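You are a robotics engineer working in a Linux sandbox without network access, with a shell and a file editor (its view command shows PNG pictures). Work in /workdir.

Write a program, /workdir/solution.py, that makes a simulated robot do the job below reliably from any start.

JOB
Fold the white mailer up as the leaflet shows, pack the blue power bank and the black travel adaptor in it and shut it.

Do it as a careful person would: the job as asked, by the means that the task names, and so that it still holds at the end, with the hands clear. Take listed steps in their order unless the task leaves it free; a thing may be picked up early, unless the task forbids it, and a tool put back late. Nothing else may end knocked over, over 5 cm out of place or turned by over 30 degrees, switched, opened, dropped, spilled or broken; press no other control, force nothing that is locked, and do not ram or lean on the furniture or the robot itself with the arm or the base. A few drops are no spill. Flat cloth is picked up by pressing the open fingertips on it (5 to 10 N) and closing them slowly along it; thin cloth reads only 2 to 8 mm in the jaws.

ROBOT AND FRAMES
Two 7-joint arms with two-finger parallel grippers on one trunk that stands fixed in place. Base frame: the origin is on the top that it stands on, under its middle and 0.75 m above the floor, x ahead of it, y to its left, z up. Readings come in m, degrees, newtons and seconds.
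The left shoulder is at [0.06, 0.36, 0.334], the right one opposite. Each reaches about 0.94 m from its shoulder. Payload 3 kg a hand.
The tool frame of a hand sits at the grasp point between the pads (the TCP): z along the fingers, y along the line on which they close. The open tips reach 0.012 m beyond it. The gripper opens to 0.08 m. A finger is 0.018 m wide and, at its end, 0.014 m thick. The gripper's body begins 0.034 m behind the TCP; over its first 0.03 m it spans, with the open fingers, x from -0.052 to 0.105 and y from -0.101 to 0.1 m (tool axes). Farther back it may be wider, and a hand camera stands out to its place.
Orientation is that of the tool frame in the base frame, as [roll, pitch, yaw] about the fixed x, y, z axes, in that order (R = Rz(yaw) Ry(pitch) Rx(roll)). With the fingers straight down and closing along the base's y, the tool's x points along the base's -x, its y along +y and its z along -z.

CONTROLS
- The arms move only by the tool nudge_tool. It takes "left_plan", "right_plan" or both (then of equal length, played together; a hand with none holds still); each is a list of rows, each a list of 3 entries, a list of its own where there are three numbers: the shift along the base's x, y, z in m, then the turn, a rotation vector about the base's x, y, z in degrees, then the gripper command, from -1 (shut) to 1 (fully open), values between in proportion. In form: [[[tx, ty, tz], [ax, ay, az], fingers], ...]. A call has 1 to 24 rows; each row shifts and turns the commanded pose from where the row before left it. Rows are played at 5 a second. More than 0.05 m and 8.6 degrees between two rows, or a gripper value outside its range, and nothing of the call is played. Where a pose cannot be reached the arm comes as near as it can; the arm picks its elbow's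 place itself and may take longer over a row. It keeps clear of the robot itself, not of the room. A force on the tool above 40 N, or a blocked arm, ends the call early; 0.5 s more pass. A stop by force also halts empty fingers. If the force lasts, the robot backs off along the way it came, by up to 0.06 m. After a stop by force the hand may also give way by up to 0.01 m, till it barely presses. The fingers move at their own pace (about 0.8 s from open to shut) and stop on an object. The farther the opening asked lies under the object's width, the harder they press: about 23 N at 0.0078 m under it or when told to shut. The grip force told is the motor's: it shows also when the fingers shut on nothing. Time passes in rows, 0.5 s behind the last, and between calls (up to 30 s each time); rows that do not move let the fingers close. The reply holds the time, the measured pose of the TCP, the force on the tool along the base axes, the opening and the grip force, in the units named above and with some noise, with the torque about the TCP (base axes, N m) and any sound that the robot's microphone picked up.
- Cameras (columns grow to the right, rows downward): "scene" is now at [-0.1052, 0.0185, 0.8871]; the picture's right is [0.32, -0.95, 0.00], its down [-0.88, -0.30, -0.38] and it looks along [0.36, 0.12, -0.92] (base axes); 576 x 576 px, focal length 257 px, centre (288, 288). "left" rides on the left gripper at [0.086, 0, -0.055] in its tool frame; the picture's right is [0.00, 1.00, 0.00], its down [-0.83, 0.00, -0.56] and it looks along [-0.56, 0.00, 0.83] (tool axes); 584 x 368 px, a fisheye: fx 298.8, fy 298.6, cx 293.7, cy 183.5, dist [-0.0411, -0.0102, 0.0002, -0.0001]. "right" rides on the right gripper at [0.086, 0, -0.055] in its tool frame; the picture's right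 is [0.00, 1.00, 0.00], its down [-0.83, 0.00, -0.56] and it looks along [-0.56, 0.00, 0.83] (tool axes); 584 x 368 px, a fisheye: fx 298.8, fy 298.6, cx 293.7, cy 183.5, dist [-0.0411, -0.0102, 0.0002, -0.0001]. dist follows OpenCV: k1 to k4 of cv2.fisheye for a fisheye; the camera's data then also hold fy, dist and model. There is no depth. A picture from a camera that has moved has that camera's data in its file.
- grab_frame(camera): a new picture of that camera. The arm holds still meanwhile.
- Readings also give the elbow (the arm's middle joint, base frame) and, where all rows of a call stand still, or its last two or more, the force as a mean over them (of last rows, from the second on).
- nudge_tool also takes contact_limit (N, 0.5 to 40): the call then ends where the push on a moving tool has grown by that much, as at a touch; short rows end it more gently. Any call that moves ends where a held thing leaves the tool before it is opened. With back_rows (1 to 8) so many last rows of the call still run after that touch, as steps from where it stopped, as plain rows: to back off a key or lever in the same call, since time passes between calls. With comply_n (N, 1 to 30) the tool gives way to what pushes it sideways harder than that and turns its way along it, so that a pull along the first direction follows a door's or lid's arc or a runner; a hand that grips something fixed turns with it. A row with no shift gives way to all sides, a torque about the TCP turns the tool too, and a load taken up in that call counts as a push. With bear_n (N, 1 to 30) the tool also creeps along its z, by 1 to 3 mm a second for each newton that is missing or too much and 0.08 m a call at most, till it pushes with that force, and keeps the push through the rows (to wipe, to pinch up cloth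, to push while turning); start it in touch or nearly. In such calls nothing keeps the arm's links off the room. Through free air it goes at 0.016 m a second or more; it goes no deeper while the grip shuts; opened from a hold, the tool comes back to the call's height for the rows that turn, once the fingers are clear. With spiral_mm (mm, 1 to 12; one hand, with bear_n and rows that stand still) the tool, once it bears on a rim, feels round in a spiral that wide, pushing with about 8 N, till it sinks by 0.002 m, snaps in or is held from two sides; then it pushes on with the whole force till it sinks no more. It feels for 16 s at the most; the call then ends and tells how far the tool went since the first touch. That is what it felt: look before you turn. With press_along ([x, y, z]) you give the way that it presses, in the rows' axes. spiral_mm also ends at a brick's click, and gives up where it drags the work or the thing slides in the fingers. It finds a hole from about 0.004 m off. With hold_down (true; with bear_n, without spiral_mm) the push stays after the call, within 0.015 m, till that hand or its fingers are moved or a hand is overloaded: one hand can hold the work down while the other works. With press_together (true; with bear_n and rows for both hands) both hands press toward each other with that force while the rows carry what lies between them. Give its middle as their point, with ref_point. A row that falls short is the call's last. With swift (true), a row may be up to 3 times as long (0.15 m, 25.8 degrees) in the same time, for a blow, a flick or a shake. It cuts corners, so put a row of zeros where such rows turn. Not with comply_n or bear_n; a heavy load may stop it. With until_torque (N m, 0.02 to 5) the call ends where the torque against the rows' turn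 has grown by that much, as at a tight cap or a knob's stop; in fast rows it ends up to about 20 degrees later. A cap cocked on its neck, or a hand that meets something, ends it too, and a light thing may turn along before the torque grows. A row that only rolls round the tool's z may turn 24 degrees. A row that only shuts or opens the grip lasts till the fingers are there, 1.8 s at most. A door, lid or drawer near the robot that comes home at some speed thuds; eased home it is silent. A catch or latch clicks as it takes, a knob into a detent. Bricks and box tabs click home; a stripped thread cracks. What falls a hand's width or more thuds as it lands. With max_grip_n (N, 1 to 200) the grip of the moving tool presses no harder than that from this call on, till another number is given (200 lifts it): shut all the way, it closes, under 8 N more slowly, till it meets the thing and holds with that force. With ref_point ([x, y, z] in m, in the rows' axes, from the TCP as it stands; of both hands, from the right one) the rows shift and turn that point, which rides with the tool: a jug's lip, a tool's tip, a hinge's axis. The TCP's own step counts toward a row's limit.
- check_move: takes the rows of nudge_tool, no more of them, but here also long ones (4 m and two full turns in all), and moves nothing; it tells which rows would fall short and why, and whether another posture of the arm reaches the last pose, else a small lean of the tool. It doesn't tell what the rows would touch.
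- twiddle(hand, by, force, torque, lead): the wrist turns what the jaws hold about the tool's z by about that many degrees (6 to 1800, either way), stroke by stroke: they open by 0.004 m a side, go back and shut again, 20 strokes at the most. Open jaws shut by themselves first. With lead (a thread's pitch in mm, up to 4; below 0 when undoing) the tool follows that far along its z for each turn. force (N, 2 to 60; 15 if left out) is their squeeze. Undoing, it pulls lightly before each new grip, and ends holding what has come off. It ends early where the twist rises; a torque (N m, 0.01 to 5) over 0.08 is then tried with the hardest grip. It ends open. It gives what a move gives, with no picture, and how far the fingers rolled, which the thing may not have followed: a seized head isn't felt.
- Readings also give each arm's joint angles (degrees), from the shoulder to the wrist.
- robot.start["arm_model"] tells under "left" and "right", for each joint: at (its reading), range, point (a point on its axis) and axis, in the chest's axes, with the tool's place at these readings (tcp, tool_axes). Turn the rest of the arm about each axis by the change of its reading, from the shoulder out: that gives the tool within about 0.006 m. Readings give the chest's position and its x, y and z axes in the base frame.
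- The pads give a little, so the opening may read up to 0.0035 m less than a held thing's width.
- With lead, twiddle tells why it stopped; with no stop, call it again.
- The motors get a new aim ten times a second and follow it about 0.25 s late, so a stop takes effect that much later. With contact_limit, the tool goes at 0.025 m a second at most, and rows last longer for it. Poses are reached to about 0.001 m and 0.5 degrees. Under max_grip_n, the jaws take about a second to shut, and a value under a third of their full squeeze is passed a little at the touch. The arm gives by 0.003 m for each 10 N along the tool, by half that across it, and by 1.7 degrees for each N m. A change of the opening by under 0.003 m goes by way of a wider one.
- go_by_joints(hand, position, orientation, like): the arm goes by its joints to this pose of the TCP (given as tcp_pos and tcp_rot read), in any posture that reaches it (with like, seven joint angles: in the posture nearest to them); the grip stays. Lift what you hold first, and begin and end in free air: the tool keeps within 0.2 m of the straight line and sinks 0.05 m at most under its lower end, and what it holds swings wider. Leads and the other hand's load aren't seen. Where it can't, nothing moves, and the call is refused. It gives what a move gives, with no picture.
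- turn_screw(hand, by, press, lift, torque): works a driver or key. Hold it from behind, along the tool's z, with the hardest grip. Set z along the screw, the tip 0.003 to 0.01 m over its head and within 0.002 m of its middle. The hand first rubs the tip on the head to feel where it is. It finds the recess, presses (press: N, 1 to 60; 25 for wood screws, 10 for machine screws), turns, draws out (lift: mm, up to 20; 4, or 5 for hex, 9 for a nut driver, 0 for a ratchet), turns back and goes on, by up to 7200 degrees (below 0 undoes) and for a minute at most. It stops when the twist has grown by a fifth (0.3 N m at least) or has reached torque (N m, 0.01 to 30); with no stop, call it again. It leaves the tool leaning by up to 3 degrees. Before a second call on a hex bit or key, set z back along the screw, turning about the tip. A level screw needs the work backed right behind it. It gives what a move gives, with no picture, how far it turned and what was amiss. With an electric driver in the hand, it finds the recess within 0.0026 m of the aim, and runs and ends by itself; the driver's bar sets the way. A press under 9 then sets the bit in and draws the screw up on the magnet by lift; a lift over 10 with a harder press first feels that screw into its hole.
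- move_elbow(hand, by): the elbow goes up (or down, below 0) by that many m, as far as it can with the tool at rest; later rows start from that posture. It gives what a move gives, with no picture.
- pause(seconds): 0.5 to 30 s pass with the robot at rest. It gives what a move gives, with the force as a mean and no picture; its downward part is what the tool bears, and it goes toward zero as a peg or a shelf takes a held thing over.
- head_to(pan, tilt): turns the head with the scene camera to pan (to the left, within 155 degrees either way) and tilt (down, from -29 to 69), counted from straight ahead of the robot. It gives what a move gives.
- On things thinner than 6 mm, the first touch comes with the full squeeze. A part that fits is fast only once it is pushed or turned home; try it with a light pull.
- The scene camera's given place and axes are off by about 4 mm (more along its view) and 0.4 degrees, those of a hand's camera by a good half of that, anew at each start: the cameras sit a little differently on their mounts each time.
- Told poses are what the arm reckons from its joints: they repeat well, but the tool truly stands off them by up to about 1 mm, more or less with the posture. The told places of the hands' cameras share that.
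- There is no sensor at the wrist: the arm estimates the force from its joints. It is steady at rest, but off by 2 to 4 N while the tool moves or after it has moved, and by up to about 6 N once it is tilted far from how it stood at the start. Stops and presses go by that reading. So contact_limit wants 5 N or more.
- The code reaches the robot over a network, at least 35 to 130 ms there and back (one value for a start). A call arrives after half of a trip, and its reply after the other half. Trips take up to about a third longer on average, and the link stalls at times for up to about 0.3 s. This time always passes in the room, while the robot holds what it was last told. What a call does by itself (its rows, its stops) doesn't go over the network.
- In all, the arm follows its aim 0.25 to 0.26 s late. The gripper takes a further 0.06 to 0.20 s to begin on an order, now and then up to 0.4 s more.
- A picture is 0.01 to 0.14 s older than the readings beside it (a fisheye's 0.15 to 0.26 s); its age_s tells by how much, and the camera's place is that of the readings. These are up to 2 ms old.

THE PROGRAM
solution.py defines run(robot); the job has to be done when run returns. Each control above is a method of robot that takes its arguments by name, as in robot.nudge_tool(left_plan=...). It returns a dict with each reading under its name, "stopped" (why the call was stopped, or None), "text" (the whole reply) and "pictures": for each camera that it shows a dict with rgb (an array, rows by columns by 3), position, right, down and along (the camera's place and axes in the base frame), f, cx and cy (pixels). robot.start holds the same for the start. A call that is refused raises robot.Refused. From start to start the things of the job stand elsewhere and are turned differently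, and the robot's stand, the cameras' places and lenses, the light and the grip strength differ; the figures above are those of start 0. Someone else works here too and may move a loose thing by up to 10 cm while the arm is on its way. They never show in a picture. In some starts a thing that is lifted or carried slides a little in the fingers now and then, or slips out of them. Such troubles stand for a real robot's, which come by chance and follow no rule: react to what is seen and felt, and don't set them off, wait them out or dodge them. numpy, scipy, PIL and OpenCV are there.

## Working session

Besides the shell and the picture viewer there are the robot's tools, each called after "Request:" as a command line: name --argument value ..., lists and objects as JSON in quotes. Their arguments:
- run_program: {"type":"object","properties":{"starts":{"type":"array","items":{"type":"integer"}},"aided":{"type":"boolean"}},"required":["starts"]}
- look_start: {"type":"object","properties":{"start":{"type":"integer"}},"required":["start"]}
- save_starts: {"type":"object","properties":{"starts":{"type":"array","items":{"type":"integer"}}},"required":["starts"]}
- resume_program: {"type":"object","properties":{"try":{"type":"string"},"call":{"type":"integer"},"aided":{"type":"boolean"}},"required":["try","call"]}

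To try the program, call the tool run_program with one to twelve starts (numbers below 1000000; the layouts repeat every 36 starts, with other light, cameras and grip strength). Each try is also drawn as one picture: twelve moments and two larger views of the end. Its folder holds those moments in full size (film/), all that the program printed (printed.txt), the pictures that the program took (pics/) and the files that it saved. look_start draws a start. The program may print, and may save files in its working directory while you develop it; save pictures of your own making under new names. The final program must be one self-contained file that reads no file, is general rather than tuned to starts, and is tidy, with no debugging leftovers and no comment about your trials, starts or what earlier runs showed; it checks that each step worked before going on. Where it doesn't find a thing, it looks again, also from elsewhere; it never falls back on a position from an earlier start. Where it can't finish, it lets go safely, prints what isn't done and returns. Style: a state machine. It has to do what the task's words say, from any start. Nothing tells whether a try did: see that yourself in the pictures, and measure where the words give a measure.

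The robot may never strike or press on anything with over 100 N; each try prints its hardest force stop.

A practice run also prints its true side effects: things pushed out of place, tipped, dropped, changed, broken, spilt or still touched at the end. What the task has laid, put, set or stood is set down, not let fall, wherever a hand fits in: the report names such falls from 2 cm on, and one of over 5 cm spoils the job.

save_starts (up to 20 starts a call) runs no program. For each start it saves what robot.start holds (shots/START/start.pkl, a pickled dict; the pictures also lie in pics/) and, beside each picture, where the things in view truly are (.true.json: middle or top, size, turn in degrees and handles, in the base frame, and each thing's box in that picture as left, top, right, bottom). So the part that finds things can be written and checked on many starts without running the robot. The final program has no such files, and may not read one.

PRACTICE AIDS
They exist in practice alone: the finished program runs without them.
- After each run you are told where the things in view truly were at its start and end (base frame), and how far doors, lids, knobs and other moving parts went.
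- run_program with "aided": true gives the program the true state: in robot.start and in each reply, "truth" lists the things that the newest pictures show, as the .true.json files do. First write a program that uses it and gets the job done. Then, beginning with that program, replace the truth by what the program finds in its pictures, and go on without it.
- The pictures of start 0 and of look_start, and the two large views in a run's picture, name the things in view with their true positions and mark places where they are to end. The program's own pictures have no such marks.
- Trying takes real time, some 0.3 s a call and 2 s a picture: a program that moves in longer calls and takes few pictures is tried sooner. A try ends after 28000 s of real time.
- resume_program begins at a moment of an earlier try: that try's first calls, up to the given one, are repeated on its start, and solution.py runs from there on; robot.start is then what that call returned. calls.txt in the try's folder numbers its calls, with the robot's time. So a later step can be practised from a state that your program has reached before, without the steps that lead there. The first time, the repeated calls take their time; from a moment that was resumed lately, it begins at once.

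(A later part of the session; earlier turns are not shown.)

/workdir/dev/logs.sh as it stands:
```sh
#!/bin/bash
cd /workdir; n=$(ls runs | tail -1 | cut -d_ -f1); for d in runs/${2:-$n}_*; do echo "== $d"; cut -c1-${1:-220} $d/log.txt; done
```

```bash
cd /workdir/dev; cat steps.py x1.py x2.py x7.py x8.py x9.py
```

```text
def on_lid(box, beta, lam, s, d, X, short=0.0):
    b, l = math.radians(beta), math.radians(lam)
    Y = 0.0615 + (0.0725 - short) * math.cos(b) + s * math.cos(l) - d * math.sin(l)
    z = 0.0015 + (0.0725 - short) * math.sin(b) + s * math.sin(l) + d * math.cos(l)
    return box.at(X, Y, z)
def crank(rig, box):
    def pin(box, beta, short=0.0005): return Pose(on_lid(box, beta, 0, 0.062, 0.030, 0.082, short), attitude(box.yaw + 90))
    for first in (0, 80):
        rig.must({'right': [pin(box, b) for b in np.arange(first + 7, 137.5, 6.5)] + [pin(box, 137)]}, wait=1); rig.say('deep')
        rig.call('pause', seconds=4)
        rig.must({'right': [pin(box, b) for b in np.linspace(130, 80, 7)]})
    rig.by('left', 0.03 * UP, step=0.015); rig.by('left', 0.2 * UP); rig.say('up')
    rig.rest('left')
    rig.must({'right': pin(Place(0.305, -0.035, -90), 73, 0)}, step=0.012); rig.say('slid', 'r')
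    rig.grip('right', 0.03); rig.by('right', 0.1 * UP); rig.rest('right'); rig.look(); rig.say('look', '')
def first_lift(flap, top=45, bias=0.003):
    return [flap.arc(a, 0.0005, bias) for a in np.linspace(0, top, 10)]
def second_lift(flap, top, bias=0.002):
    return [flap.arc(a, 0.011, bias) for a in [16, 16, 22, 28, 34, 40, 47, 54, 62, 70] + list(range(80, top + 1, 10))]
def front_wall(rig):
    box = fine_box(rig); log(box); hand, other = 'right', 'left'
    flap = Flap(box.at(0.025, -0.0615), heading(box.yaw - 90), 0.0725, attitude(box.yaw + 180)); L = flap.length
    hold = tip_over(box.at(-0.115, 0.042), CARD, attitude(box.yaw - 90, 4, box.yaw - 90))
    rig.opening.update(left=0.07, right=0)
    rig.swing({hand: flap.at(L + 0.004, 0.1), other: shifted(hold, 0.1 * UP)}); rig.say('over', 'lrq')
    rig.must({hand: flap.at(L + 0.004, 0.006), other: shifted(hold, 0.004 * UP)}, step=0.02)
    rig.must({other: shifted(hold, -0.007 * UP)}, step=0.002); rig.say('hold', other[0])
    rig.must({hand: [flap.at(L + 0.004, -0.0005), flap.at(L - 0.004, -0.0005)]}, step=0.003); rig.say('pushed')
    rig.must({hand: first_lift(flap, 45, 0.004)}); rig.say('lift', hand[0])
    rig.must({hand: [flap.arc(45, 0.001, -0.005), flap.at(L + 0.004, 0.55 * L), flap.arc(16, 0.011, -0.006)]}, step=0.012); rig.say('rest', hand[0])
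    rig.must({hand: second_lift(flap, 100, 0.003)}); rig.say('100', hand[0])
    if rig.ang['F'] < 45: raise Trouble('not raised')
    def over(a): return flap.arc(a, 0.013)
    for again in range(2):
        for a in (120, 130, 136, 140):
            ok = rig.move({hand: [over(a - 10), over(a - 5), over(a)]} if a == 120 else {hand: over(a)}, wait=1); rig.say('%d' % a, hand[0])
            if not ok or rig.force(hand)[2] > 12: break
        rig.call('pause', seconds=4); rig.say('held', hand[0])
        rig.move({hand: [over(b) for b in np.arange(a, 60, -10)]}, wait=2); rig.say('back', hand[0])
        if again == 0: rig.move({hand: [over(b) for b in (80, 90, 100)]})
    rig.move({h: shifted(rig.aim[h], 0.1 * UP) for h in HANDS})
def press(rig, hand, pose, opening, depth=0.007):
    rig.opening[hand] = opening
    rig.swing({hand: shifted(pose, (0.115 - pose.p[2]) * UP)}); rig.must({hand: shifted(pose, 0.004 * UP)}, step=0.02)
    rig.must({hand: shifted(pose, -depth * UP)}, step=0.002); rig.say('hold', hand[0] + 'q')
def carry(rig, hand, box, goal):
    turn = about(UP, goal.yaw - box.yaw); aim = rig.aim[hand]
    rig.must({hand: Pose(goal.at() + turn @ (aim.p - box.at()), turn @ aim.R)}, step=0.006, wait=1); rig.say('carried', hand[0] + 'q')
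def ear(rig, box, hand, sy, top=153):
    sx = -SIDE[hand]
    def fork(e, height=0.048, dY=0):
        u = heading(box.yaw) * sx * math.cos(math.radians(e)) - heading(box.yaw + 90) * sy * math.sin(math.radians(e))
        return tip_over(box.at(sx * 0.090, sy * (0.0615 + dY)) + 0.044 * u, height, attitude(bearing(-u), 13 * (sy > 0), bearing(u)))
    rig.opening[hand] = 0.05
    rig.swing({hand: fork(0, 0.13, 0.012)})
    rig.must({hand: fork(0, 0.05, 0.012)}, step=0.02)
    rig.opening[hand] = 0.012
    rig.must({hand: fork(0)}, step=0.003); rig.grip(hand, 0, max_grip_n=12); rig.say('pinched', hand[0] + 'q')
    rig.must({hand: [fork(e) for e in np.linspace(0, 90, 12)]}); rig.say('90', hand[0] + 'q')
    ok = rig.move({hand: [fork(e) for e in np.linspace(90, top, 9)]}, wait=1); rig.say('top', hand[0] + 'q')
    rig.call('pause', seconds=4)
    rig.must({hand: [fork(e) for e in np.linspace(top, 88, 9)]}); rig.say('back', hand[0])
    rig.grip(hand, 0.02, max_grip_n=200); rig.by(hand, 0.09 * UP); rig.say('free', '')
def ears(rig):
    for hand in ('right', 'left'):
        other = OTHER[hand]; rig.look(); box = fine_box(rig); log(box); sx = -SIDE[hand]
        press(rig, other, tip_over(box.at(-sx * 0.175, -0.012), CARD, attitude(box.yaw + 90 - 90 * sx)), 0.055)
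        goal = Place(0.325, sx * 0.012, -90); carry(rig, other, box, goal)
        rig.look(); box = fine_box(rig); log(box)
        for sy in (-1, 1): ear(rig, box, hand, sy)
        rig.rest(hand)
        carry(rig, other, box, Place(0.30, 0.03, -90))
        rig.by(other, 0.12 * UP); rig.rest(other)
def chain(o, s, a):
    """point on the outside of the inner wall, a from its hinge"""
    d = lambda t: vec(math.cos(math.radians(t)), math.sin(math.radians(t)))
    return vec(0.093, 0.0015) + 0.073 * d(o) + 0.007 * d(o + s / 2) + a * d(o + s) + 0.0015 * d(o + s - 90)
def wall(rig, box, hand):
    sx = -SIDE[hand]; R = attitude(box.yaw + 90); Y = -0.005
    def face(X, z): return tip_over(box.at(sx * (X + 0.0145 + rig.opening[hand] / 2), Y), z, R)
    def edge(o, s, ov, bias=0.0):
        X, z = chain(o, s, 0.07 - (ov if o + s > 90 else 0)); return face(X - bias, z - (ov if o + s <= 90 else 0))
    rig.opening[hand] = 0
    rig.swing({hand: face(0.248, 0.1)}); rig.say('over', hand[0] + 'q')
    rig.must({hand: face(0.248, 0.005)}, step=0.02)
    rig.must({hand: [face(0.248, -0.0005), face(0.240, -0.0005)]}, step=0.003); rig.say('pushed')
    rig.must({hand: [edge(o, 0.8 * o, 0.0005, 0.003) for o in (1, 2, 4, 6, 9, 12, 16, 20)]}); rig.say('20', hand[0])
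    rig.must({hand: [edge(o, 0.8 * o, 0.0005, 0.003) for o in (25, 30, 35, 40, 45)]}, wait=5); rig.say('45', hand[0])
    rig.must({hand: [face(0.2, 0.11), face(0.255, 0.07)]}, step=0.015); rig.say('rest', hand[0])
    rig.opening[hand] = 0.065
    rig.must({hand: face(0.245, 0.07)}, step=0.008)
    rig.look(hand); rig.look()
    o0, s0 = rig.ang[hand[0] + 'o'], rig.ang[hand[0] + 't'] + rig.ang[hand[0] + 'i']; ov = 0.015
    rig.must({hand: edge(o0, s0, ov, -0.008)}, step=0.012); rig.say('behind', hand[0] + 'q')
    rig.must({hand: [edge(o0, s0, ov, 0.001)] + [edge(o, s, ov, 0.001) for o, s in ((o0 + 2, s0 + 8), (26, 18), (32, 24), (38, 29), (45, 33), (52, 37))]}, step=0.01); rig.say('52,37', hand[0])
    for o, s in ((62, 41), (75, 46), (87, 55), (90, 70), (90, 80), (90, 90)):
        rig.must({hand: edge(o, s, ov)}, step=0.006, wait=1); rig.say('%d,%d' % (o, s), hand[0])
    rig.look(hand); rig.look()
    rig.must({hand: face(0.033, 0.063)}, step=0.004, wait=1); rig.say('down', hand[0])
    for op in (0.058, 0.052, 0.048):
        rig.opening[hand] = op; rig.must({hand: face(0.033, 0.063)}, wait=1)
    rig.say('outer in', hand[0])
    rig.must({hand: face(0.033, 0.038)}, step=0.004, wait=1); rig.say('deep', hand[0])
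    for op in (0.04, 0.032, 0.024, 0.016):
        rig.opening[hand] = op; rig.must({hand: face(0.095 - op - 0.0145, 0.038)}, wait=2); rig.say('op %.3f' % op, hand[0])
    rig.opening[hand] = 0; rig.must({hand: tip_over(box.at(sx * 0.0895, Y), 0.038, R)}, wait=4); rig.say('shut', hand[0])
def experiment(robot):
    rig = DevRig(robot); eyes = TruthEyes(rig)
    rig.rest(*HANDS); eyes.survey()
    handler = Handler(rig, eyes); slider = Slider(rig, eyes)
    for it in (BANK, ADAPTOR):
        for _ in range(3):
            p = eyes.places[it]; log(it.name, p)
            if abs(p.y) > 0.38: break
            handler.put_aside(it, rig.box); rig.say('aside'); rig.rest(*HANDS); eyes.item(it)
    P = slider.push; D = slider.drag
    def push(h, path, w): log('  push', h, path[1], path[-1]); P(h, path, w)
    def drag(s, d): log('  drag', d); D(s, d)
    slider.push = push; slider.drag = drag
    slider.slide_flat(Place(0.06, 0, -90)); rig.say('DONE')
def first_lift(flap, top=45, bias=0.003):
    return [flap.arc(a, 0.0005, bias) for a in np.linspace(0, top, 10)]
def second_lift(flap, top, bias=0.002):
    return [flap.arc(a, 0.011, bias) for a in [16, 16, 22, 28, 34, 40, 47, 54, 62, 70] + list(range(80, top + 1, 10))]
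def tuck(rig):
    box = fine_box(rig); log(box); hand, other = 'right', 'left'
    flap = Flap(box.at(0.04, 0.254), heading(box.yaw + 90), 0.0665, attitude(box.yaw + 180)); L = flap.length
    hold = tip_over(box.at(-0.068, 0.12), CARD, attitude(box.yaw + 18))
    rig.opening.update(left=0.04, right=0)
    rig.swing({hand: flap.at(L + 0.004, 0.07), other: shifted(hold, 0.07 * UP)}); rig.say('over', 'lrq')
    rig.must({hand: flap.at(L + 0.004, 0.006), other: shifted(hold, 0.004 * UP)}, step=0.02)
    rig.must({hand: [flap.at(L + 0.004, -0.0005), flap.at(L - 0.003, -0.0005)]}, step=0.003); rig.say('pushed', hand[0])
    flap = flap._replace(hinge=flap.hinge - 0.003 * flap.outward)
    rig.must({other: shifted(hold, -0.007 * UP)}, step=0.002); rig.say('hold', other[0])
    rig.must({hand: first_lift(flap)}); rig.say('lift', hand[0])
    rig.must({hand: [flap.arc(45, 0.001, -0.005), flap.at(L + 0.004, 0.55 * L), flap.arc(16, 0.011, -0.006)]}, step=0.012); rig.say('rest', hand[0])
    rig.must({hand: second_lift(flap, 100)}); rig.say('100', hand[0])
    if rig.ang['T'] < 45: raise Trouble('not raised')
    for a in (110, 120, 130, 140, 150, 160):
        ok = rig.move({hand: [flap.arc(a - 5, 0.013), flap.arc(a, 0.013)]}, wait=1); rig.say('%d' % a, hand[0])
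        if not ok or rig.force(hand)[2] > 12: break
    rig.call('pause', seconds=5); rig.say('held', hand[0])
    rig.move({hand: [flap.arc(b, 0.013) for b in np.arange(a, 60, -10)]}, wait=2); rig.say('back', hand[0])
    rig.move({h: shifted(rig.aim[h], 0.08 * UP) for h in HANDS})
def wings(rig):
    box = fine_box(rig); log(box); L = 0.063
    def both(f, turn): return {h: f(Flap(box.at(-SIDE[h] * 0.082, 0.206), heading(box.yaw + 90 + 90 * SIDE[h]), L, attitude(box.yaw + 90 - turn * SIDE[h]))) for h in HANDS}
    rig.opening.update(left=0, right=0)
    rig.swing(both(lambda f: f.at(L + 0.008, 0.07), 0)); rig.say('over', 'lrq')
    rig.must(both(lambda f: f.at(L + 0.008, 0.005), 0), step=0.02)
    rig.must(both(lambda f: [f.at(L + 0.008, -0.0005), f.at(L - 0.0015, -0.0005)], 0), step=0.003); rig.say('squeeze')
    rig.must(both(lambda f: first_lift(f, 45, 0.002), 0)); rig.say('lift')
    rig.must(both(lambda f: [f.arc(45, 0.001, -0.005), f.at(L + 0.01, 0.55 * L)], 0), step=0.012); rig.say('rest')
    rig.must(both(lambda f: [f.at(L + 0.01, 0.55 * L), f.arc(16, 0.011, -0.007)], 90), step=0.012); rig.say('turned', 'lrq')
    rig.must(both(lambda f: second_lift(f, 120, 0.0015), 90)); rig.say('120', 'lrq')
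    for a in (130, 140, 150):
        ok = rig.move(both(lambda f: [f.arc(a - 5, 0.013 + (a - 125) / 3000), f.arc(a, 0.013 + (a - 120) / 3000)], 90), wait=1); rig.say('%d' % a)
        if not ok or rig.force('left')[2] > 12: break
    rig.call('pause', seconds=5); rig.say('held')
    rig.move(both(lambda f: [f.arc(b, 0.014) for b in np.arange(a - 10, 60, -10)], 90), wait=2); rig.say('back')
    rig.move({h: shifted(rig.aim[h], 0.06 * UP) for h in HANDS})
def experiment(robot):
    rig = DevRig(robot); rig.look()
    tuck(rig)
    rig.rest(*HANDS); rig.look(); rig.say('look', '')
    box = fine_box(rig); log(box)
    Slider(rig, None).drag([box.at(0, 0.1)], vec(0.12 - box.x, -box.y)); rig.rest(*HANDS); rig.look(); rig.say('dragged', '')
    wings(rig)
    rig.rest(*HANDS); rig.look(); rig.say('look', '')
def experiment(robot):
    rig = DevRig(robot)
    ears(rig); rig.look(); rig.say('look', '')
    box = fine_box(rig); log(box)
    def grab(gap, Y, z):
        rig.opening['left'] = gap; return tip_over(box.at(-0.092, Y), z, attitude(box.yaw))
    rig.swing({'left': grab(0.044, 0.004, 0.16)}); rig.must({'left': grab(0.044, 0.004, 0.08)}, step=0.02); rig.say('over', 'lq')
    for gap, Y, z in ((0.044, 0.004, 0.070), (0.036, 0.003, 0.068), (0.028, 0.002, 0.066), (0.02, 0.001, 0.063), (0.012, 0, 0.06), (0.006, 0, 0.057), (0.006, 0, 0.055)):
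        rig.must({'left': grab(gap, Y, z)}, step=0.002, wait=1); rig.say('grab', 'l')
    rig.look('left'); rig.look('right'); rig.look()
def experiment(robot):
    rig = DevRig(robot); rig.look(); rig.say('start', 'lrq'); box = fine_box(rig); log(box)
    def pinch(box, dY=0, z=0.056): return tip_over(box.at(-0.062, -0.0615 + dY), z, attitude(box.yaw))
    rig.opening['left'] = 0.04
    rig.swing({'left': pinch(box, -0.007, 0.13)}); rig.must({'left': pinch(box, -0.007)}, step=0.02)
    rig.opening['left'] = 0.008; rig.must({'left': pinch(box)}, step=0.003); rig.grip('left', 0, max_grip_n=200); rig.say('pinched', 'lq')
    box = Place(0.31, 0.06, -90)
    rig.must({'left': pinch(box)}, step=0.008); rig.by('left', -0.001 * UP); rig.look(); rig.say('carried', 'lq')
    box = fine_box(rig); log(box)
    wall(rig, box, 'right')
def experiment(robot):
    rig = DevRig(robot); hand = 'right'; box = Place(0.3104, 0.0608, -90.2); rig.opening['right'] = 0.065
    sx = 1; R = attitude(box.yaw + 90); Y = -0.005
    def face(X, z): return tip_over(box.at(sx * (X + 0.0145 + rig.opening[hand] / 2), Y), z, R)
    rig.call('move_elbow', hand='right', by=0.3); rig.say('elbow', 'lrq'); rig.look()
    for op in (0.058, 0.052, 0.048):
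        rig.opening[hand] = op; rig.must({hand: face(0.033, 0.063)}, wait=1)
    rig.say('outer in')
    rig.must({hand: face(0.033, 0.05)}, step=0.004, wait=1); rig.say('deep')
    rig.must({hand: face(0.033, 0.038)}, step=0.004, wait=1); rig.say('deep')
    for op in (0.04, 0.032, 0.024, 0.016):
        rig.opening[hand] = op; rig.must({hand: face(0.095 - op - 0.0145, 0.038)}, wait=2); rig.say('op %.3f' % op)
    rig.look(hand); rig.look()
    rig.opening[hand] = 0; rig.must({hand: tip_over(box.at(sx * 0.0895, Y), 0.038, R)}, wait=4, max_grip_n=200); rig.say('shut'); log(rig.reading['text'][-600:])
    rig.look(hand); rig.look(); rig.say('look', '')
```

```bash
cd /workdir/dev; cat src/f_items.py src/g_slide.py; cat cam.py off.py; ls ../start0/pics ../shots/9 ../shots/9/pics; ls ../runs/040_start9; nproc; free -g
```

```text
# ---------------------------------------------------------------------------- handling the two items

Item = namedtuple("Item", "name width length height")
BANK = Item("blue power bank", 0.054, 0.1, 0.022)
ADAPTOR = Item("black travel adaptor", 0.05, 0.056, 0.026)
Grasp = namedtuple("Grasp", "hand R across")


def footprint(item, place):
    return place.spread(np.array([(-1, -1), (1, -1), (1, 1), (-1, 1)]) * (item.width / 2, item.length / 2))


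class Handler:
    """Picks the items up and sets them down."""

    def __init__(self, rig, eyes):
        self.rig, self.eyes = rig, eyes

    def choose_grasp(self, item, place):
        options = []
        for hand in HANDS:
            radius = np.linalg.norm(place.at() - FOOT[hand])
            for turn in (90, 270) if item.length > 0.06 else (0, 90, 180, 270):
                across = item.width if turn % 180 else item.length
                for skew in (0, -15, 15):
                    for lean in (0, 14, 28, 40):
                        yaw = place.yaw + turn + skew
                        if radius < 0.75:
                            options.append((lean + 1.5 * abs(skew) + 25 * (radius > 0.45) + 100 * across,
                                            Grasp(hand, attitude(yaw, lean, yaw), across)))
        for _, grasp in sorted(options, key=lambda option: option[0]):
            pose = tip_over(place.at(), 0.004, grasp.R)
            if all(self.rig.ease(grasp.hand, shifted(pose, rise * UP)) > 0.3 for rise in (0, 0.08)):
                return grasp
        return None

    def draw_out(self, item, place):
        """Drags an item that no grasp reaches away from the nearer arm's foot, by a fingertip on its top."""
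        hand = min(HANDS, key=lambda name: np.linalg.norm(place.at() - FOOT[name]))
        outward = bearing(place.at() - FOOT[hand])
        way = 0.07 * heading(outward * 0.4)
        for hand in (hand, OTHER[hand]):
            for lean in (25, 35, 45):
                for toward in (outward, outward * 0.7, outward * 0.4, 0):
                    start = tip_over(place.at(), item.height, attitude(toward, lean, toward))
                    if all(self.rig.ease(hand, shifted(start, shift)) > 0.3 for shift in (0, way, 0.08 * UP)):
                        self.rig.reach(hand, start, opening=0)
                        self.rig.by(hand, -0.0025 * UP, step=0.002)
                        self.rig.by(hand, way, step=0.005)
                        self.rig.by(hand, 0.08 * UP)
                        return
        raise Trouble("the %s is out of reach" % item.name)

    def pick(self, item, depth):
        """Grips an item with the fingertips that far below its top and lifts it; gives the grasp and its place."""
        rig = self.rig
        for _ in range(6):
            rig.rest(*HANDS)
            place = self.eyes.item(item)
            grasp = self.choose_grasp(item, place)
            if grasp is None:
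                self.draw_out(item, place)
                continue
            hand = grasp.hand
            rig.opening[hand] = OPEN
            rig.swing({hand: tip_over(place.at(), item.height + 0.06, grasp.R)})
            seen = self.eyes.item_near(item, place, hand)
            if seen is None or np.linalg.norm(seen.at() - place.at()) > 0.02 or abs(seen.yaw - place.yaw) > 12:
                continue
            R = about(UP, seen.yaw - place.yaw) @ grasp.R
            rig.move({hand: tip_over(seen.at(), item.height + 0.01, R)})
            if rig.move({hand: tip_over(seen.at(), item.height - depth, R)}, step=0.005, contact_limit=8):
                rig.grip(hand, 0)
                if self.holds(grasp) and rig.by(hand, 0.045 * UP, step=0.015) and self.holds(grasp):
                    return grasp._replace(R=R), seen
                rig.move({hand: tip_over(seen.at(), item.height - depth, R)}, step=0.01, contact_limit=8)
                rig.grip(hand, OPEN)
            rig.by(hand, 0.06 * UP)
        raise Trouble("the %s could not be picked up" % item.name)

    def holds(self, grasp):
        return abs(self.rig.gap(grasp.hand) - grasp.across + 0.001) < 0.006

    def parking_pose(self, grasp, height):
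        """The nearest free spot at the side of the table that the hand reaches with ease."""
        room, hand = self.eyes.room, grasp.hand
        spots = Room.cells()[::2, ::2].reshape(-1, 2)
        radius = np.linalg.norm(spots - FOOT[hand][:2], axis=1)
        margin = np.minimum(room.distance(spots) - 0.02, room.inside(spots))
        cost = (np.abs(radius - 0.38) + 4 * np.maximum(0.09 - margin, 0)
                + 2 * np.maximum(0.52 - spots[:, 1] * SIDE[hand], 0))
        cost[(margin < 0.055) | (radius < 0.32) | (spots[:, 0] < 0.1)] = math.inf
        for i in np.argsort(cost)[:30]:
            pose = tip_over(spots[i], height, attitude(0))
            lean = math.degrees(math.acos(min(1, -grasp.R[2, 2])))
            yaw = bearing(pose.p - FOOT[hand])
            pose = tip_over(spots[i], height, attitude(yaw, lean, yaw))
            if cost[i] < math.inf and self.rig.ease(hand, pose) > 0.3:
                return pose
        raise Trouble("there is no room to put an item aside")

    def put_aside(self, item, blank):
        rig = self.rig
        grasp, _ = self.pick(item, item.height - 0.004)
        others = [footprint(other, self.eyes.places[other]) for other in (BANK, ADAPTOR) if other != item]
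        self.eyes.room.update(others + [blank.spread(OUTLINE)])
        pose = self.parking_pose(grasp, 0.004)
        rig.swing({grasp.hand: shifted(pose, 0.045 * UP)})
        if self.holds(grasp):
            rig.move({grasp.hand: shifted(pose, 0.012 * UP)}, step=0.015)
            rig.move({grasp.hand: shifted(pose, -0.001 * UP)}, step=0.003, contact_limit=7)
        rig.grip(grasp.hand, OPEN)
        rig.by(grasp.hand, 0.07 * UP)


# ---------------------------------------------------------------------------- sliding the mailer

class Slider:
    """Shifts and turns the mailer on the table with a shut hand."""

    def __init__(self, rig, eyes):
        self.rig, self.eyes = rig, eyes

    def push(self, hand, path, way_in):
        rig = self.rig
        ends = (path[0], path[len(path) // 2], path[-1])
        turn = wrap(bearing(path[-1] - path[-2]) - bearing(path[2] - path[1])) if len(path) > 3 else 0

        def poses(yaw, points, height):
            return [tip_over(point, height, attitude(yaw + turn * share))
                    for point, share in zip(points, np.linspace(0, 1, len(points)))]

        def comfort(yaw):
            return min(rig.ease(hand, pose) for pose in poses(yaw, ends, 0)) - abs(wrap(yaw)) / 1000

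        yaw = max((way_in + quarter for quarter in (0, 90, 180, 270)), key=comfort)
        rig.rest(OTHER[hand])
        rig.reach(hand, poses(yaw, ends, 0.0008)[0], opening=0, slow=0.006)
        rig.move({hand: poses(yaw, path, 0.0008)}, step=0.009)
        away = path[-2] - path[-1]
        rig.move({hand: [shifted(rig.aim[hand], np.r_[0.004 * away / np.linalg.norm(away), rise])
                         for rise in (0.003, 0.07)]})

    def drag_pose(self, spots, shift):
        """The first of the spots that a hand, on a corner of its fingertip, can take along the shift."""
        best = (-math.inf, None, None)
        for rank, spot in enumerate(spots):
            for hand in sorted(HANDS, key=lambda name: (spot[1] + shift[1] / 2) * SIDE[name]):
                outward = bearing(spot + shift / 2 - FOOT[hand])
                for toward in (outward / 2, 0, outward):
                    pose = tip_over(spot, CARD, attitude(toward + 30 * SIDE[hand], 22, toward))
                    ease = min(self.rig.ease(hand, shifted(pose, move)) for move in (0, shift))
                    best = max(best, (min(ease, 0.5) - 0.01 * rank, hand, pose), key=lambda option: option[0])
                    if ease >= 0.5:
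                        return hand, pose
        if best[0] < 0:
            raise Trouble("no hand reaches the mailer")
        return best[1:]

    def drag(self, spots, shift):
        rig = self.rig
        shift = vec(shift[0], shift[1], 0)
        shift *= min(1.25, 0.16 / np.linalg.norm(shift))
        hand, pose = self.drag_pose(spots, shift)
        rig.rest(OTHER[hand])
        rig.reach(hand, pose, opening=0)
        if rig.by(hand, -0.003 * UP, step=0.002):
            rig.by(hand, shift, step=0.004)
        rig.by(hand, 0.07 * UP)

    def slide_flat(self, goal):
        room = self.eyes.room
        for _ in range(30):
            self.rig.rest(*HANDS)
            place = self.eyes.blank()
            if abs(place.x - goal.x) < 0.008 and abs(place.y - goal.y) < 0.015 and abs(wrap(place.yaw - goal.yaw)) < 3.4:
                return place
            room.update([footprint(item, self.eyes.places[item]) for item in (BANK, ADAPTOR)])
            hand, path, way_in = plan_slide(place, goal, room)
            if hand:
                self.push(hand, path, way_in)
                continue
            offsets = np.array([(X, Y) for X in np.arange(-0.2, 0.21, 0.025) for Y in np.arange(-0.105, 0.29, 0.025)])
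            offsets = offsets[[cv2.pointPolygonTest(OUTLINE.astype(np.float32), (X, Y), True) > 0.02 for X, Y in offsets]]
            spots = place.spread(offsets)
            arm = spots - place.spread(MIDDLE)
            aside = np.abs(arm[:, 0] * path[1] - arm[:, 1] * path[0]) / np.linalg.norm(path)
            usable = np.all([(room.inside(points) > 0.02) & (points[:, 0] > 0.125) for points in (spots, spots + path)], 0)
            order = np.argsort(3 * aside + np.linalg.norm(arm, axis=1) + 10 * ~usable)[:12]
            self.drag([np.r_[spot, 0] for spot in spots[order]], path)
        raise Trouble("the blank did not come to its place")
import numpy as np, json, cv2
def loadpic(path):
    c=json.load(open(path[:-4]+'.json')); c['rgb']=cv2.imread(path)[:,:,::-1].copy(); return c
def project(c,P):
    d=np.asarray(P,float)-np.array(c['position']); x=d@np.array(c['right']); y=d@np.array(c['down']); z=d@np.array(c['along'])
    if c.get('model')=='fisheye' or 'dist' in c:
        r=np.hypot(x,y)+1e-12; th=np.arctan2(r,z); k=c['dist']; t=th*(1+k[0]*th**2+k[1]*th**4+k[2]*th**6+k[3]*th**8)
        return np.stack([c['f']*t*x/r+c['cx'],c['fy']*t*y/r+c['cy']],-1)
    z=np.where(z>1e-3,z,1e-3); return np.stack([c['f']*x/z+c['cx'],c['f']*y/z+c['cy']],-1)
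def ortho(c,ctr,yaw,X,Y,res,z=0.003):
    xs=np.arange(X[0],X[1],res); ys=np.arange(Y[1],Y[0],-res); gx,gy=np.meshgrid(xs,ys); cs,sn=np.cos(np.radians(yaw)),np.sin(np.radians(yaw))
    P=np.stack([ctr[0]+cs*gx-sn*gy,ctr[1]+sn*gx+cs*gy,gx*0+z],-1); uv=project(c,P).astype('f4')
    return cv2.remap(c['rgb'],uv[...,0],uv[...,1],cv2.INTER_CUBIC)
import glob
src=''.join(open(f).read() for f in sorted(glob.glob('/workdir/dev/src/*.py')))
exec(src)
np.set_printoptions(precision=3, suppress=True, linewidth=200)
def rep(hand, pose, other=None):
    q=posture(hand,pose)
    if q is None: return 'none'
    oq=REST_POSTURE[OTHER[hand]] if other is None else posture(OTHER[hand],other)
    own=balls(hand,q)
    return 'q%s self%.0f post%.0f oth%.0f'%(str(np.round(q).astype(int).tolist()).replace(' ',''),1000*gap_between(own[WRIST_BALLS], own[:3*BALLS_EACH]),1000*gap_between(own,POST),1000*gap_between(own,balls(OTHER[hand],oq)) if oq is not None else -999)
../shots/9:
pics
start.pkl

../shots/9/pics:
000_left.json
000_left.png
000_left.true.json
000_right.json
000_right.png
000_right.true.json
000_scene.json
000_scene.png
000_scene.true.json

../start0/pics:
000_left.json
000_left.png
000_right.json
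000_right.png
000_scene.json
000_scene.png
calls.txt
film
film.png
log.txt
pics
printed.txt
solution.py
2
               total        used        free      shared  buff/cache   available
Mem:               3           0           3           0           0           3
Swap:              0           0           0
```

View /workdir/start0/pics/000_scene.png

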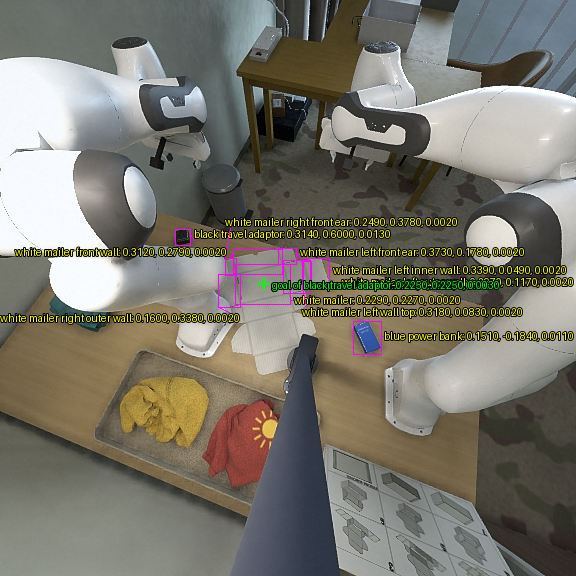

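```bash
cd /workdir; ls -t tmp | head -60; ls pics | head; cat shots/9/pics/000_scene.true.json | head -c 5000
```

```text
a.png
t.py
log.txt
m.png
b.png
m30.png
m24.png
m18.png
m12.png
m6.png
m0.png
{"time_s": 0.0, "things": [{"name": "white mailer", "centre": [0.078, 0.155, 0.002], "size": [0.186, 0.123, 0.003], "yaw": -91.0, "tilt": 0, "foot_top_z": [0.0, 0.003], "box": [247, 298, 308, 351]}, {"name": "blue power bank", "centre": [0.261, 0.551, 0.011], "size": [0.054, 0.1, 0.022], "yaw": 72.0, "tilt": 0, "foot_top_z": [0.0, 0.022], "box": [207, 231, 225, 243]}, {"name": "white mailer inside", "top": [0.082, 0.155, 0.003], "size": [0.142, 0.096], "yaw": -91.0}, {"name": "black travel adaptor", "centre": [0.256, -0.165, 0.013], "size": [0.05, 0.056, 0.026], "yaw": 87.0, "tilt": 0, "foot_top_z": [0.0, 0.026], "box": [368, 307, 388, 327]}, {"name": "yellow long-sleeved t-shirt", "centre": [0.565, 0.044, 0.024], "corners": [[0.476, 0.135, 0.012], [0.518, -0.072, 0.018], [0.66, -0.046, 0.011], [0.631, 0.159, 0.022]], "top_z": 0.061, "own_corners": [[0.627, 0.084, 0.009], [0.631, 0.043, 0.006], [0.601, -0.035, 0.008], [0.488, 0.052, 0.006]], "lies_open": 0.18, "neck": [0.589, -0.039, 0.006], "box": [322, 209, 386, 252]}, {"name": "red t-shirt", "centre": [0.552, 0.34, 0.023], "corners": [[0.44, 0.339, 0.01], [0.531, 0.213, 0.013], [0.676, 0.249, 0.021], [0.57, 0.474, 0.016]], "top_z": 0.053, "own_corners": [[0.636, 0.308, 0.007], [0.553, 0.295, 0.026], [0.521, 0.387, 0.006], [0.629, 0.224, 0.006]], "lies_open": 0.25, "neck": [0.461, 0.346, 0.008], "box": [259, 190, 325, 230]}, {"name": "laundry tray", "centre": [0.56, 0.19, 0.02], "size": [0.62, 0.275, 0.04], "yaw": -90.0, "tilt": 0, "foot_top_z": [0.0, 0.04], "box": [243, 172, 400, 273]}, {"name": "white mailer tuck flap",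 "centre": [0.365, 0.149, 0.002], "handles": [[0.39, 0.148, 0.002]], "moves": "turns", "axis": [-0.02, -1.0, 0.0], "pivot": [0.332, 0.149, 0.002], "now": -0.0, "shut_open": [90.0, 0.0], "box": [290, 249, 330, 276]}, {"name": "mailer leaflet", "centre": [0.591, 0.748, 0.133], "size": [0.42, 0.193, 0.265], "yaw": -91.0, "tilt": 0, "foot_top_z": [0.0, 0.265], "box": [185, 155, 262, 205]}, {"name": "white mailer left lid wing", "centre": [0.275, 0.26, 0.002], "handles": [[0.287, 0.288, 0.002]], "moves": "turns", "axis": [1.0, -0.02, 0.0], "pivot": [0.272, 0.233, 0.002], "now": 0.0, "shut_open": [90.0, 0.0], "box": [267, 259, 288, 283]}, {"name": "white mailer right lid wing", "centre": [0.27, 0.041, 0.002], "handles": [[0.281, 0.012, 0.002]], "moves": "turns", "axis": [-1.0, 0.02, 0.0], "pivot": [0.268, 0.069, 0.002], "now": 0.0, "shut_open": [90.0, 0.0], "box": [314, 278, 338, 303]}, {"name": "white mailer lid", "centre": [0.272, 0.151, 0.002], "moves": "turns", "axis": [-0.02, -1.0, 0.0], "pivot": [0.212, 0.152, 0.002], "now": -0.0, "shut_open": [90.0, 0.0], "box": [275, 260, 326, 302]}, {"name": "white mailer left back ear", "centre": [0.177, 0.271, 0.002], "handles": [[0.173, 0.292, 0.002]], "moves": "turns", "axis": [1.0, -0.02, 0.0], "pivot": [0.178, 0.243, 0.002], "now": 0.0, "shut_open": [90.0, 0.0], "box": [252, 281, 273, 298]}, {"name": "white mailer left inner wall", "centre": [0.082, 0.364, 0.002], "handles": [[0.083, 0.392, 0.002]], "moves": "turns", "axis": [1.0, -0.02, 0.0], "pivot": [0.081, 0.328, 0.002], "now": 0.0, "shut_open": [90.0, 0.0], "box": [234, 286, 245, 294]}, {"name": "white mailer right back ear", "centre": [0.171, 0.035, 0.002], "handles": [[0.167, 0.014, 0.002]], "moves": "turns", "axis": [-1.0, 0.02, 0.0], "pivot": [0.174, 0.063, 0.002], "now":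 0.0, "shut_open": [90.0, 0.0], "box": [308, 304, 327, 325]}]}
```

```bash
cd /workdir; dev/logs.sh 220 037 | tail -50; dev/logs.sh 200 038; dev/logs.sh 200 039;  dev/logs.sh 220 040
```

```text
[13] 120 t=245 | r [256,-59,68] F[0,1,2] g0 | box 308,-36,-89 B=69 F=114 L=-74 lw=87
[14] 130 t=246 | r [264,-59,62] F[-1,0,1] g0 | box 308,-36,-89 B=69 F=124 L=-74 lw=87
[15] 136 t=247 | r [269,-60,58] F[-1,1,3] g0 | box 308,-36,-89 B=69 F=130 L=-74 lw=87
[16] 140 t=248 | r [272,-60,56] F[0,1,4] g0 | box 308,-36,-89 B=69 F=134 L=-74 lw=87
[17] held t=253 | r [272,-60,56] F[0,1,4] g0 | box 308,-36,-89 B=69 F=134 L=-74 lw=87
[18] back t=255 | r [201,-60,69] F[1,0,1] g0 | box 308,-36,-89 B=69 F=78 L=-74 lw=87
[20] 120 t=259 | r [255,-59,67] F[0,0,2] g0 | box 308,-36,-89 B=69 F=114 L=-74 lw=87
[21] 130 t=260 | r [264,-58,62] F[0,1,2] g0 | box 308,-36,-89 B=69 F=124 L=-74 lw=87
[22] 136 t=261 | r [269,-59,58] F[-1,1,2] g0 | box 308,-36,-89 B=69 F=130 L=-74 lw=87
[23] 140 t=262 | r [271,-59,55] F[0,0,3] g0 | box 308,-36,-89 B=69 F=134 L=-74 lw=87
[24] held t=266 | r [271,-59,55] F[0,0,2] g0 | box 308,-36,-89 B=69 F=134 L=-74 lw=87
[25] back t=269 | r [201,-58,69] F[1,0,1] g0 | box 308,-36,-89 B=69 F=79 L=-74 lw=87
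[28] look t=275 | box 307,-36,-89 lw=87 rw=88
[32] carried t=282 | l [305,135,15] F[-1,0,5] g60 | box 306,-21,-90 B=68 F=79 L=-76 T=93 lw=87
Place(x=0.306, y=-0.021, yaw=-90.0)
[38] hold t=292 | l [302,159,15] F[-2,0,10] g70 q[39,18,-4,166,-19,-4,-36] | box 305,-21,-90 B=68 F=79 L=-76 lw=87
[42] pinched t=299 | r [244,-154,61] F[0,0,0] g3 | box 306,-21,-90 B=68 F=90 lw=87
[43] 90 t=302 | r [287,-110,61] F[2,-1,0] g3 | box 306,-21,-90 B=68 F=90 rfe=90 rw=88
[44] top t=304 | r [266,-73,63] F[5,-8,7] g4 q[-85,-10,147,162,29,11,-207] | box 306,-20,-90 B=68 F=88 L=-76 rfe=148
[46] back t=311 | r [287,-112,62] F[2,0,0] g3 | box 305,-20,-90 B=68 F=90 rfe=88 rw=88
[48] free t=314 | box 305,-20,-90 B=68 F=79 lw=87 rfe=86 rw=88
[53] pinched t=327 | r [368,-155,61] F[1,-1,-1] g3 | box 305,-20,-90 B=89 L=-90 rfe=86 rw=88
[54] 90 t=330 | r [323,-111,61] F[0,-1,4] g3 | box 306,-21,-90 B=90 F=79 rbe=90 rfe=86 rw=81
[55] top t=333 | r [346,-73,62] F[-2,-3,5] g3 q[74,14,-24,153,24,15,89] | box 306,-21,-90 B=87 F=79 L=-89 rbe=148 rfe=86 rw=76
[57] back t=340 | r [323,-112,62] F[1,-1,4] g3 | box 306,-21,-90 B=90 F=79 rbe=88 rfe=86 rw=76
[59] free t=342 | box 306,-21,-90 B=74 F=79 L=-87 rbe=86 rfe=86 rw=76
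Place(x=0.306, y=-0.021, yaw=-90.0)
[66] hold t=355 | r [301,-201,15] F[-1,-1,15] g70 q[-65,-37,124,161,96,31,-122] | box 306,-21,-90 B=74 F=79 L=-87 T=93 rbe=86 rfe=86 rw=76
[70] pinched t=363 | l [244,114,62] F[-1,5,4] g3 | box 306,-21,-90 B=74 F=90 rbe=86 rfe=86 rw=76
[71] 90 t=366 | l [289,69,62] F[1,2,0] g3 | box 306,-21,-90 B=73 F=90 lfe=90 lw=87 rbe=86 rfe=86
   [72] nudge_tool  left hand out of reach, approached as far as the arm can: row 5 (row 5: the arm would meet the other arm; short by 0.004 m and 5.0 degrees)
[72] top t=368 | l [285,50,63] F[3,0,1] g3 q[9,14,37,156,-37,14,-124] | box 306,-21,-90 B=73 F=90 lfe=115 lw=87 rbe=86 rfe=86
   [74] nudge_tool  left hand out of reach, approached as far as the arm can: row 1 (row 1: the arm would meet the other arm; short by 0.006 m and 7.0 degrees)
Traceback (most recent call last):
  File "solution.py", line 747, in run
    try: experiment(robot)
         ~~~~~~~~~~^^^^^^^
  File "solution.py", line 841, in experiment
    ears(rig); rig.look(); rig.say('look', '')
    ~~~~^^^^^
  File "solution.py", line 827, in ears
    for sy in (-1, 1): ear(rig, box, hand, sy)
                       ~~~^^^^^^^^^^^^^^^^^^^^
  File "solution.py", line 818, in ear
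    rig.must({hand: [fork(e) for e in np.linspace(top, 88, 9)]}); rig.say('back', hand[0])
    ~~~~~~~~^^^^^^^^^^^^^^^^^^^^^^^^^^^^^^^^^^^^^^^^^^^^^^^^^^^^
  File "solution.py", line 243, in must
    raise Trouble("a move was stopped or fell short")
<run_path>.Trouble: a move was stopped or fell short

== runs/038_start9
[1] start t=348 | l [420,360,262] F[0,1,-1] g70 q[-9,-28,10,158,6,50,-4] | r [420,-360,260] F[0,1,0] g20 q[0,-28,0,158,0,50,0] | box 306,-21,-90 lw=87 rbe=86 rw=75
Place(x=0.306, y=-0.021, yaw=-90.0)
[5] pinched t=355 | l [245,40,68] F[0,0,0] g3 q[30,9,26,160,-19,13,-17] | box 306,-21,-90 B=72 F=90 L=-84 lw=87 rbe=86 rfe=86
[8] carried t=358 | l [249,122,68] F[0,0,3] g3 q[20,2,28,172,-9,7,-32] | box 310,61,-90 B=72 F=90 L=-83 lw=87 rbe=86 rw=75
Place(x=np.float64(0.3104), y=np.float64(0.0608), yaw=-90.21351937760599)
[9] over t=360 | r [303,-202,112] F[1,0,0] g0 q[-4,-17,48,174,36,22,10] | box 310,61,-90 B=71 F=90 lw=87 rbe=86
[11] pushed t=364 | l [249,122,68] F[0,4,4] g3 | r [304,-195,12] F[0,-6,4] g0 | box 310,62,-90 B=70 F=90 rbe=86
[12] 20 t=367 | r [304,-177,81] F[3,-3,1] g0 | box 310,61,-90 B=70 F=90 L=-80 lw=87 rbe=86 ri=11 ro=16 rt=12
[13] 45 t=369 | r [304,-111,140] F[1,-2,2] g0 | box 310,61,-90 B=70 F=90 lw=87 rbe=86 ri=13 ro=44 rt=25 rw=75
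[14] rest t=372 | r [304,-208,82] F[1,0,0] g0 | box 310,60,-90 B=70 F=90 rbe=86 ro=15 rt=8
[18] behind t=374 | r [304,-228,46] F[2,0,1] g65 q[-69,-21,120,166,82,18,-29] | box 310,60,-90 B=70 F=90 rfe=86 ro=15 rt=8
[19] 52,37 t=378 | r [304,-129,132] F[1,-2,2] g65 | box 311,61,-90 B=70 F=90 rbe=86 rfe=87 ri=12 ro=53 rt=23 rw=75
[20] 62,41 t=380 | r [304,-104,139] F[1,-1,1] g65 | box 311,61,-90 B=70 F=90 rbe=86 rfe=88 ri=10 ro=66 rt=22 rw=75
[21] 75,46 t=382 | r [304,-70,139] F[1,0,2] g65 | box 311,61,-90 B=70 F=90 rbe=88 rfe=89 ri=6 ro=85 rt=17 rw=75
[22] 87,55 t=384 | r [304,-38,127] F[0,-3,1] g65 | box 311,61,-90 B=70 F=90 rbe=94 rfe=90 ri=13 ro=90 rt=35 rw=75
[23] 90,70 t=386 | r [304,-24,112] F[2,-2,2] g65 | box 311,62,-90 B=70 F=90 rbe=98 rfe=90 ri=13 ro=90 rt=54 rw=75
[24] 90,80 t=387 | r [304,-21,103] F[1,-1,3] g65 | box 311,62,-90 B=70 F=90 rbe=99 rfe=90 ri=19 ro=90 rt=58 rw=75
[25] 90,90 t=388 | r [304,-19,93] F[1,-2,3] g65 | box 311,62,-90 B=70 F=90 rbe=98 rfe=90 ri=35 ro=90 rt=54 rw=75
[28] down t=390 | r [305,-18,76] F[2,-1,5] g65 | box 311,62,-90 B=70 F=90 L=-80 rfe=90 ri=73 ro=90 rt=40 rw=75
[31] outer in t=393 | r [305,-12,75] F[0,-5,1] g50 | box 311,62,-90 B=70 F=90 L=-79 rfe=89 ri=76 ro=88 rt=39 rw=75
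   [32] nudge_tool stopped in row 3 (left hand): the force on the tool passed its limit at 40 N (the readings are from after the  
Traceback (most recent call last):
  File "solution.py", line 747, in run
    try: experiment(robot)
         ~~~~~~~~~~^^^^^^^
  File "solution.py", line 871, in experiment
    wall(rig, box, 'right')
    ~~~~^^^^^^^^^^^^^^^^^^^
  File "solution.py", line 858, in wall
    rig.must({hand: face(0.033, 0.038)}, step=0.004, wait=1); rig.say('deep', hand[0])
    ~~~~~~~~^^^^^^^^^^^^^^^^^^^^^^^^^^^^^^^^^^^^^^^^^^^^^^^^
  File "solution.py", line 243, in must
    raise Trouble("a move was stopped or fell short")
<run_path>.Trouble: a move was stopped or fell short

== runs/039_start9
   [1] move_elbow  right hand out of reach, approached as far as the arm can: row 1
[1] elbow t=391 | l [249,122,68] F[0,1,1] g3 q[20,2,29,172,-8,6,-33] | r [305,-19,76] F[2,0,3] g65 q[-83,-15,143,151,29,19,34] | box 311,61,-90 B=70 F=90 rbe=94 rfe=90 ri=75 ro=90 rt=39 rw=75
[5] outer in t=395 | l [249,122,68] F[-2,6,8] g3 | r [305,-13,74] F[1,-6,2] g50 | box 311,62,-90 B=70 F=90 rbe=89 rfe=89 ri=78 ro=88 rt=38 rw=75
[6] deep t=396 | l [250,122,68] F[1,4,4] g3 | r [305,-10,65] F[0,-6,10] g48 | box 311,61,-90 B=70 F=90 rbe=92 rfe=90 ri=94 ro=90 rt=30 rw=75
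[7] deep t=398 | l [249,122,68] F[1,3,2] g3 | r [306,-9,59] F[0,-3,27] g48 | box 311,61,-90 B=70 F=90 rbe=92 rfe=94 ri=102 ro=90 rt=26 rw=75
[8] op 0.040 t=399 | l [249,122,68] F[3,-2,0] g3 | r [306,-10,58] F[1,3,22] g47 | box 311,61,-90 B=71 F=90 rbe=89 rfe=90 ri=106 ro=89 rt=24 rw=75
[9] op 0.032 t=400 | l [249,121,68] F[1,-4,0] g3 | r [306,-12,58] F[1,11,20] g47 | box 311,60,-90 B=71 F=90 rbe=89 rfe=90 ri=106 ro=89 rt=24 rw=75
[10] op 0.024 t=401 | l [250,119,69] F[2,-12,-3] g3 | r [305,-14,58] F[0,16,18] g47 | box 311,58,-90 tilt(1, 0.002) B=71 F=89 rbe=89 rfe=90 ri=107 ro=89 rt=24 rw=75
[11] op 0.016 t=402 | l [250,117,70] F[2,-17,-2] g3 | r [305,-17,58] F[-2,20,17] g48 | box 311,56,-91 tilt(1, 0.003) B=71 F=89 rbe=89 rfe=90 ri=107 ro=89 rt=24 rw=75
[14] shut t=404 | l [250,117,70] F[3,-20,-9] g3 | r [305,-20,58] F[-2,21,16] g41 | box 311,55,-91 tilt(1, 0.003) B=72 F=88 rbe=89 rfe=90 ri=112 ro=90 rt=23 rw=75
0.3, 6.5, -31.7]
left_elbow: [0.1239, 0.2941, 0.647]
right_tcp_pos: [0.3047, -0.0196, 0.0578]
right_tcp_rot: [178.8, 0.2, 179.5]
right_contact_force: [-1.8, 21.3, 16.5]
right_mean force: [-1.68, 21.43, 16.64]
right_wrist_torque: [0.46, 0.22, -0.4]
right_finger_gap: 0.0414
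right_grip_force: 41.6
right_joint angles: [-83.2, -19.5, 145.3, 149.5, 41.5, 17.2, 24.3]
right_elbow: [0.086, -0.186, 0.6091]
right joints allow a turn about the tool's z of: [100.0, -250.0]
chest position: [0.0001, 0.0, 0.334]
chest axes: [[1.0, 0.0, 0.0001], [0.0, 1.0, 0.0], [-0.0001, 0.0, 1.0]]
head pan, tilt: [0.0, 68.8]
[16] look t=404 | box 311,55,-91 tilt(1, 0.003) B=72 F=88 rbe=89 rfe=90 ri=112 ro=90 rt=23 rw=75
== runs/040_start9
Place(x=0.307, y=-0.036, yaw=-89.0)
[4] hold t=281 | l [292,138,15] F[-3,4,23] g55 q[43,18,-4,165,-18,-3,-32] | box 307,-36,-89 B=68 F=79 L=-75 lw=87
[5] carried t=284 | l [314,184,15] F[-3,-6,21] g56 q[34,18,-6,167,-23,-5,-39] | box 316,5,-92 B=69 F=78 L=-76 lw=87
Place(x=np.float64(0.3157126093524558), y=np.float64(0.005263336815107041), yaw=-91.94076512419585)
[10] pinched t=292 | r [249,-126,60] F[1,0,-1] g3 q[9,5,33,171,-31,5,-16] | box 316,6,-92 B=69 F=90
[11] 90 t=295 | r [295,-84,61] F[0,1,0] g3 q[-8,16,46,158,-47,16,-95] | box 316,6,-92 B=69 F=89 rfe=90
[12] top t=297 | r [274,-45,61] F[6,0,1] g4 q[-12,24,56,154,-59,23,-142] | box 316,6,-92 B=69 F=87 rfe=147
[14] back t=304 | r [295,-86,61] F[0,3,0] g3 | box 316,6,-92 B=69 F=89 rfe=87
[16] free t=307 | box 316,6,-92 B=69 F=79 rfe=86 rw=88
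[21] pinched t=318 | r [373,-134,63] F[2,-1,0] g3 q[39,12,4,155,66,9,-110] | box 316,6,-92 B=90 rfe=86 rw=88
[22] 90 t=321 | r [327,-85,63] F[2,0,-1] g3 q[51,24,11,137,129,-21,-69] | box 316,6,-92 B=89 F=79 rbe=89 rfe=86 rw=88
   [23] nudge_tool  right hand out of reach, approached as far as the arm can: row 7 (row 7: joint 5, 6 at its end (1 is at the shoulder); short by 0.004 m and 4.0 degrees)
[23] top t=323 | r [340,-52,63] F[0,4,5] g3 q[63,34,-7,117,164,-33,-64] | box 316,6,-92 tilt(1, 0.003) B=90 F=79 L=-77 lo=-3 rbe=132 rfe=86 rw=88
   [25] nudge_tool  right hand out of reach, approached as far as the arm can: row 1 (row 1: joint 5, 6 at its end (1 is at the shoulder); short by 0.004 m and 3.0 degrees)
Traceback (most recent call last):
  File "solution.py", line 747, in run
    try: experiment(robot)
         ~~~~~~~~~~^^^^^^^
  File "solution.py", line 872, in experiment
    ears(rig); rig.look(); rig.say('look', '')
    ~~~~^^^^^
  File "solution.py", line 833, in ears
    for sy in (-1, 1): ear(rig, box, hand, sy)
                       ~~~^^^^^^^^^^^^^^^^^^^^
  File "solution.py", line 825, in ear
    rig.must({hand: [fork(e) for e in np.linspace(top, 88, 9)]}); rig.say('back', hand[0])
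    ~~~~~~~~^^^^^^^^^^^^^^^^^^^^^^^^^^^^^^^^^^^^^^^^^^^^^^^^^^^^
  File "solution.py", line 243, in must
    raise Trouble("a move was stopped or fell short")
<run_path>.Trouble: a move was stopped or fell short
```

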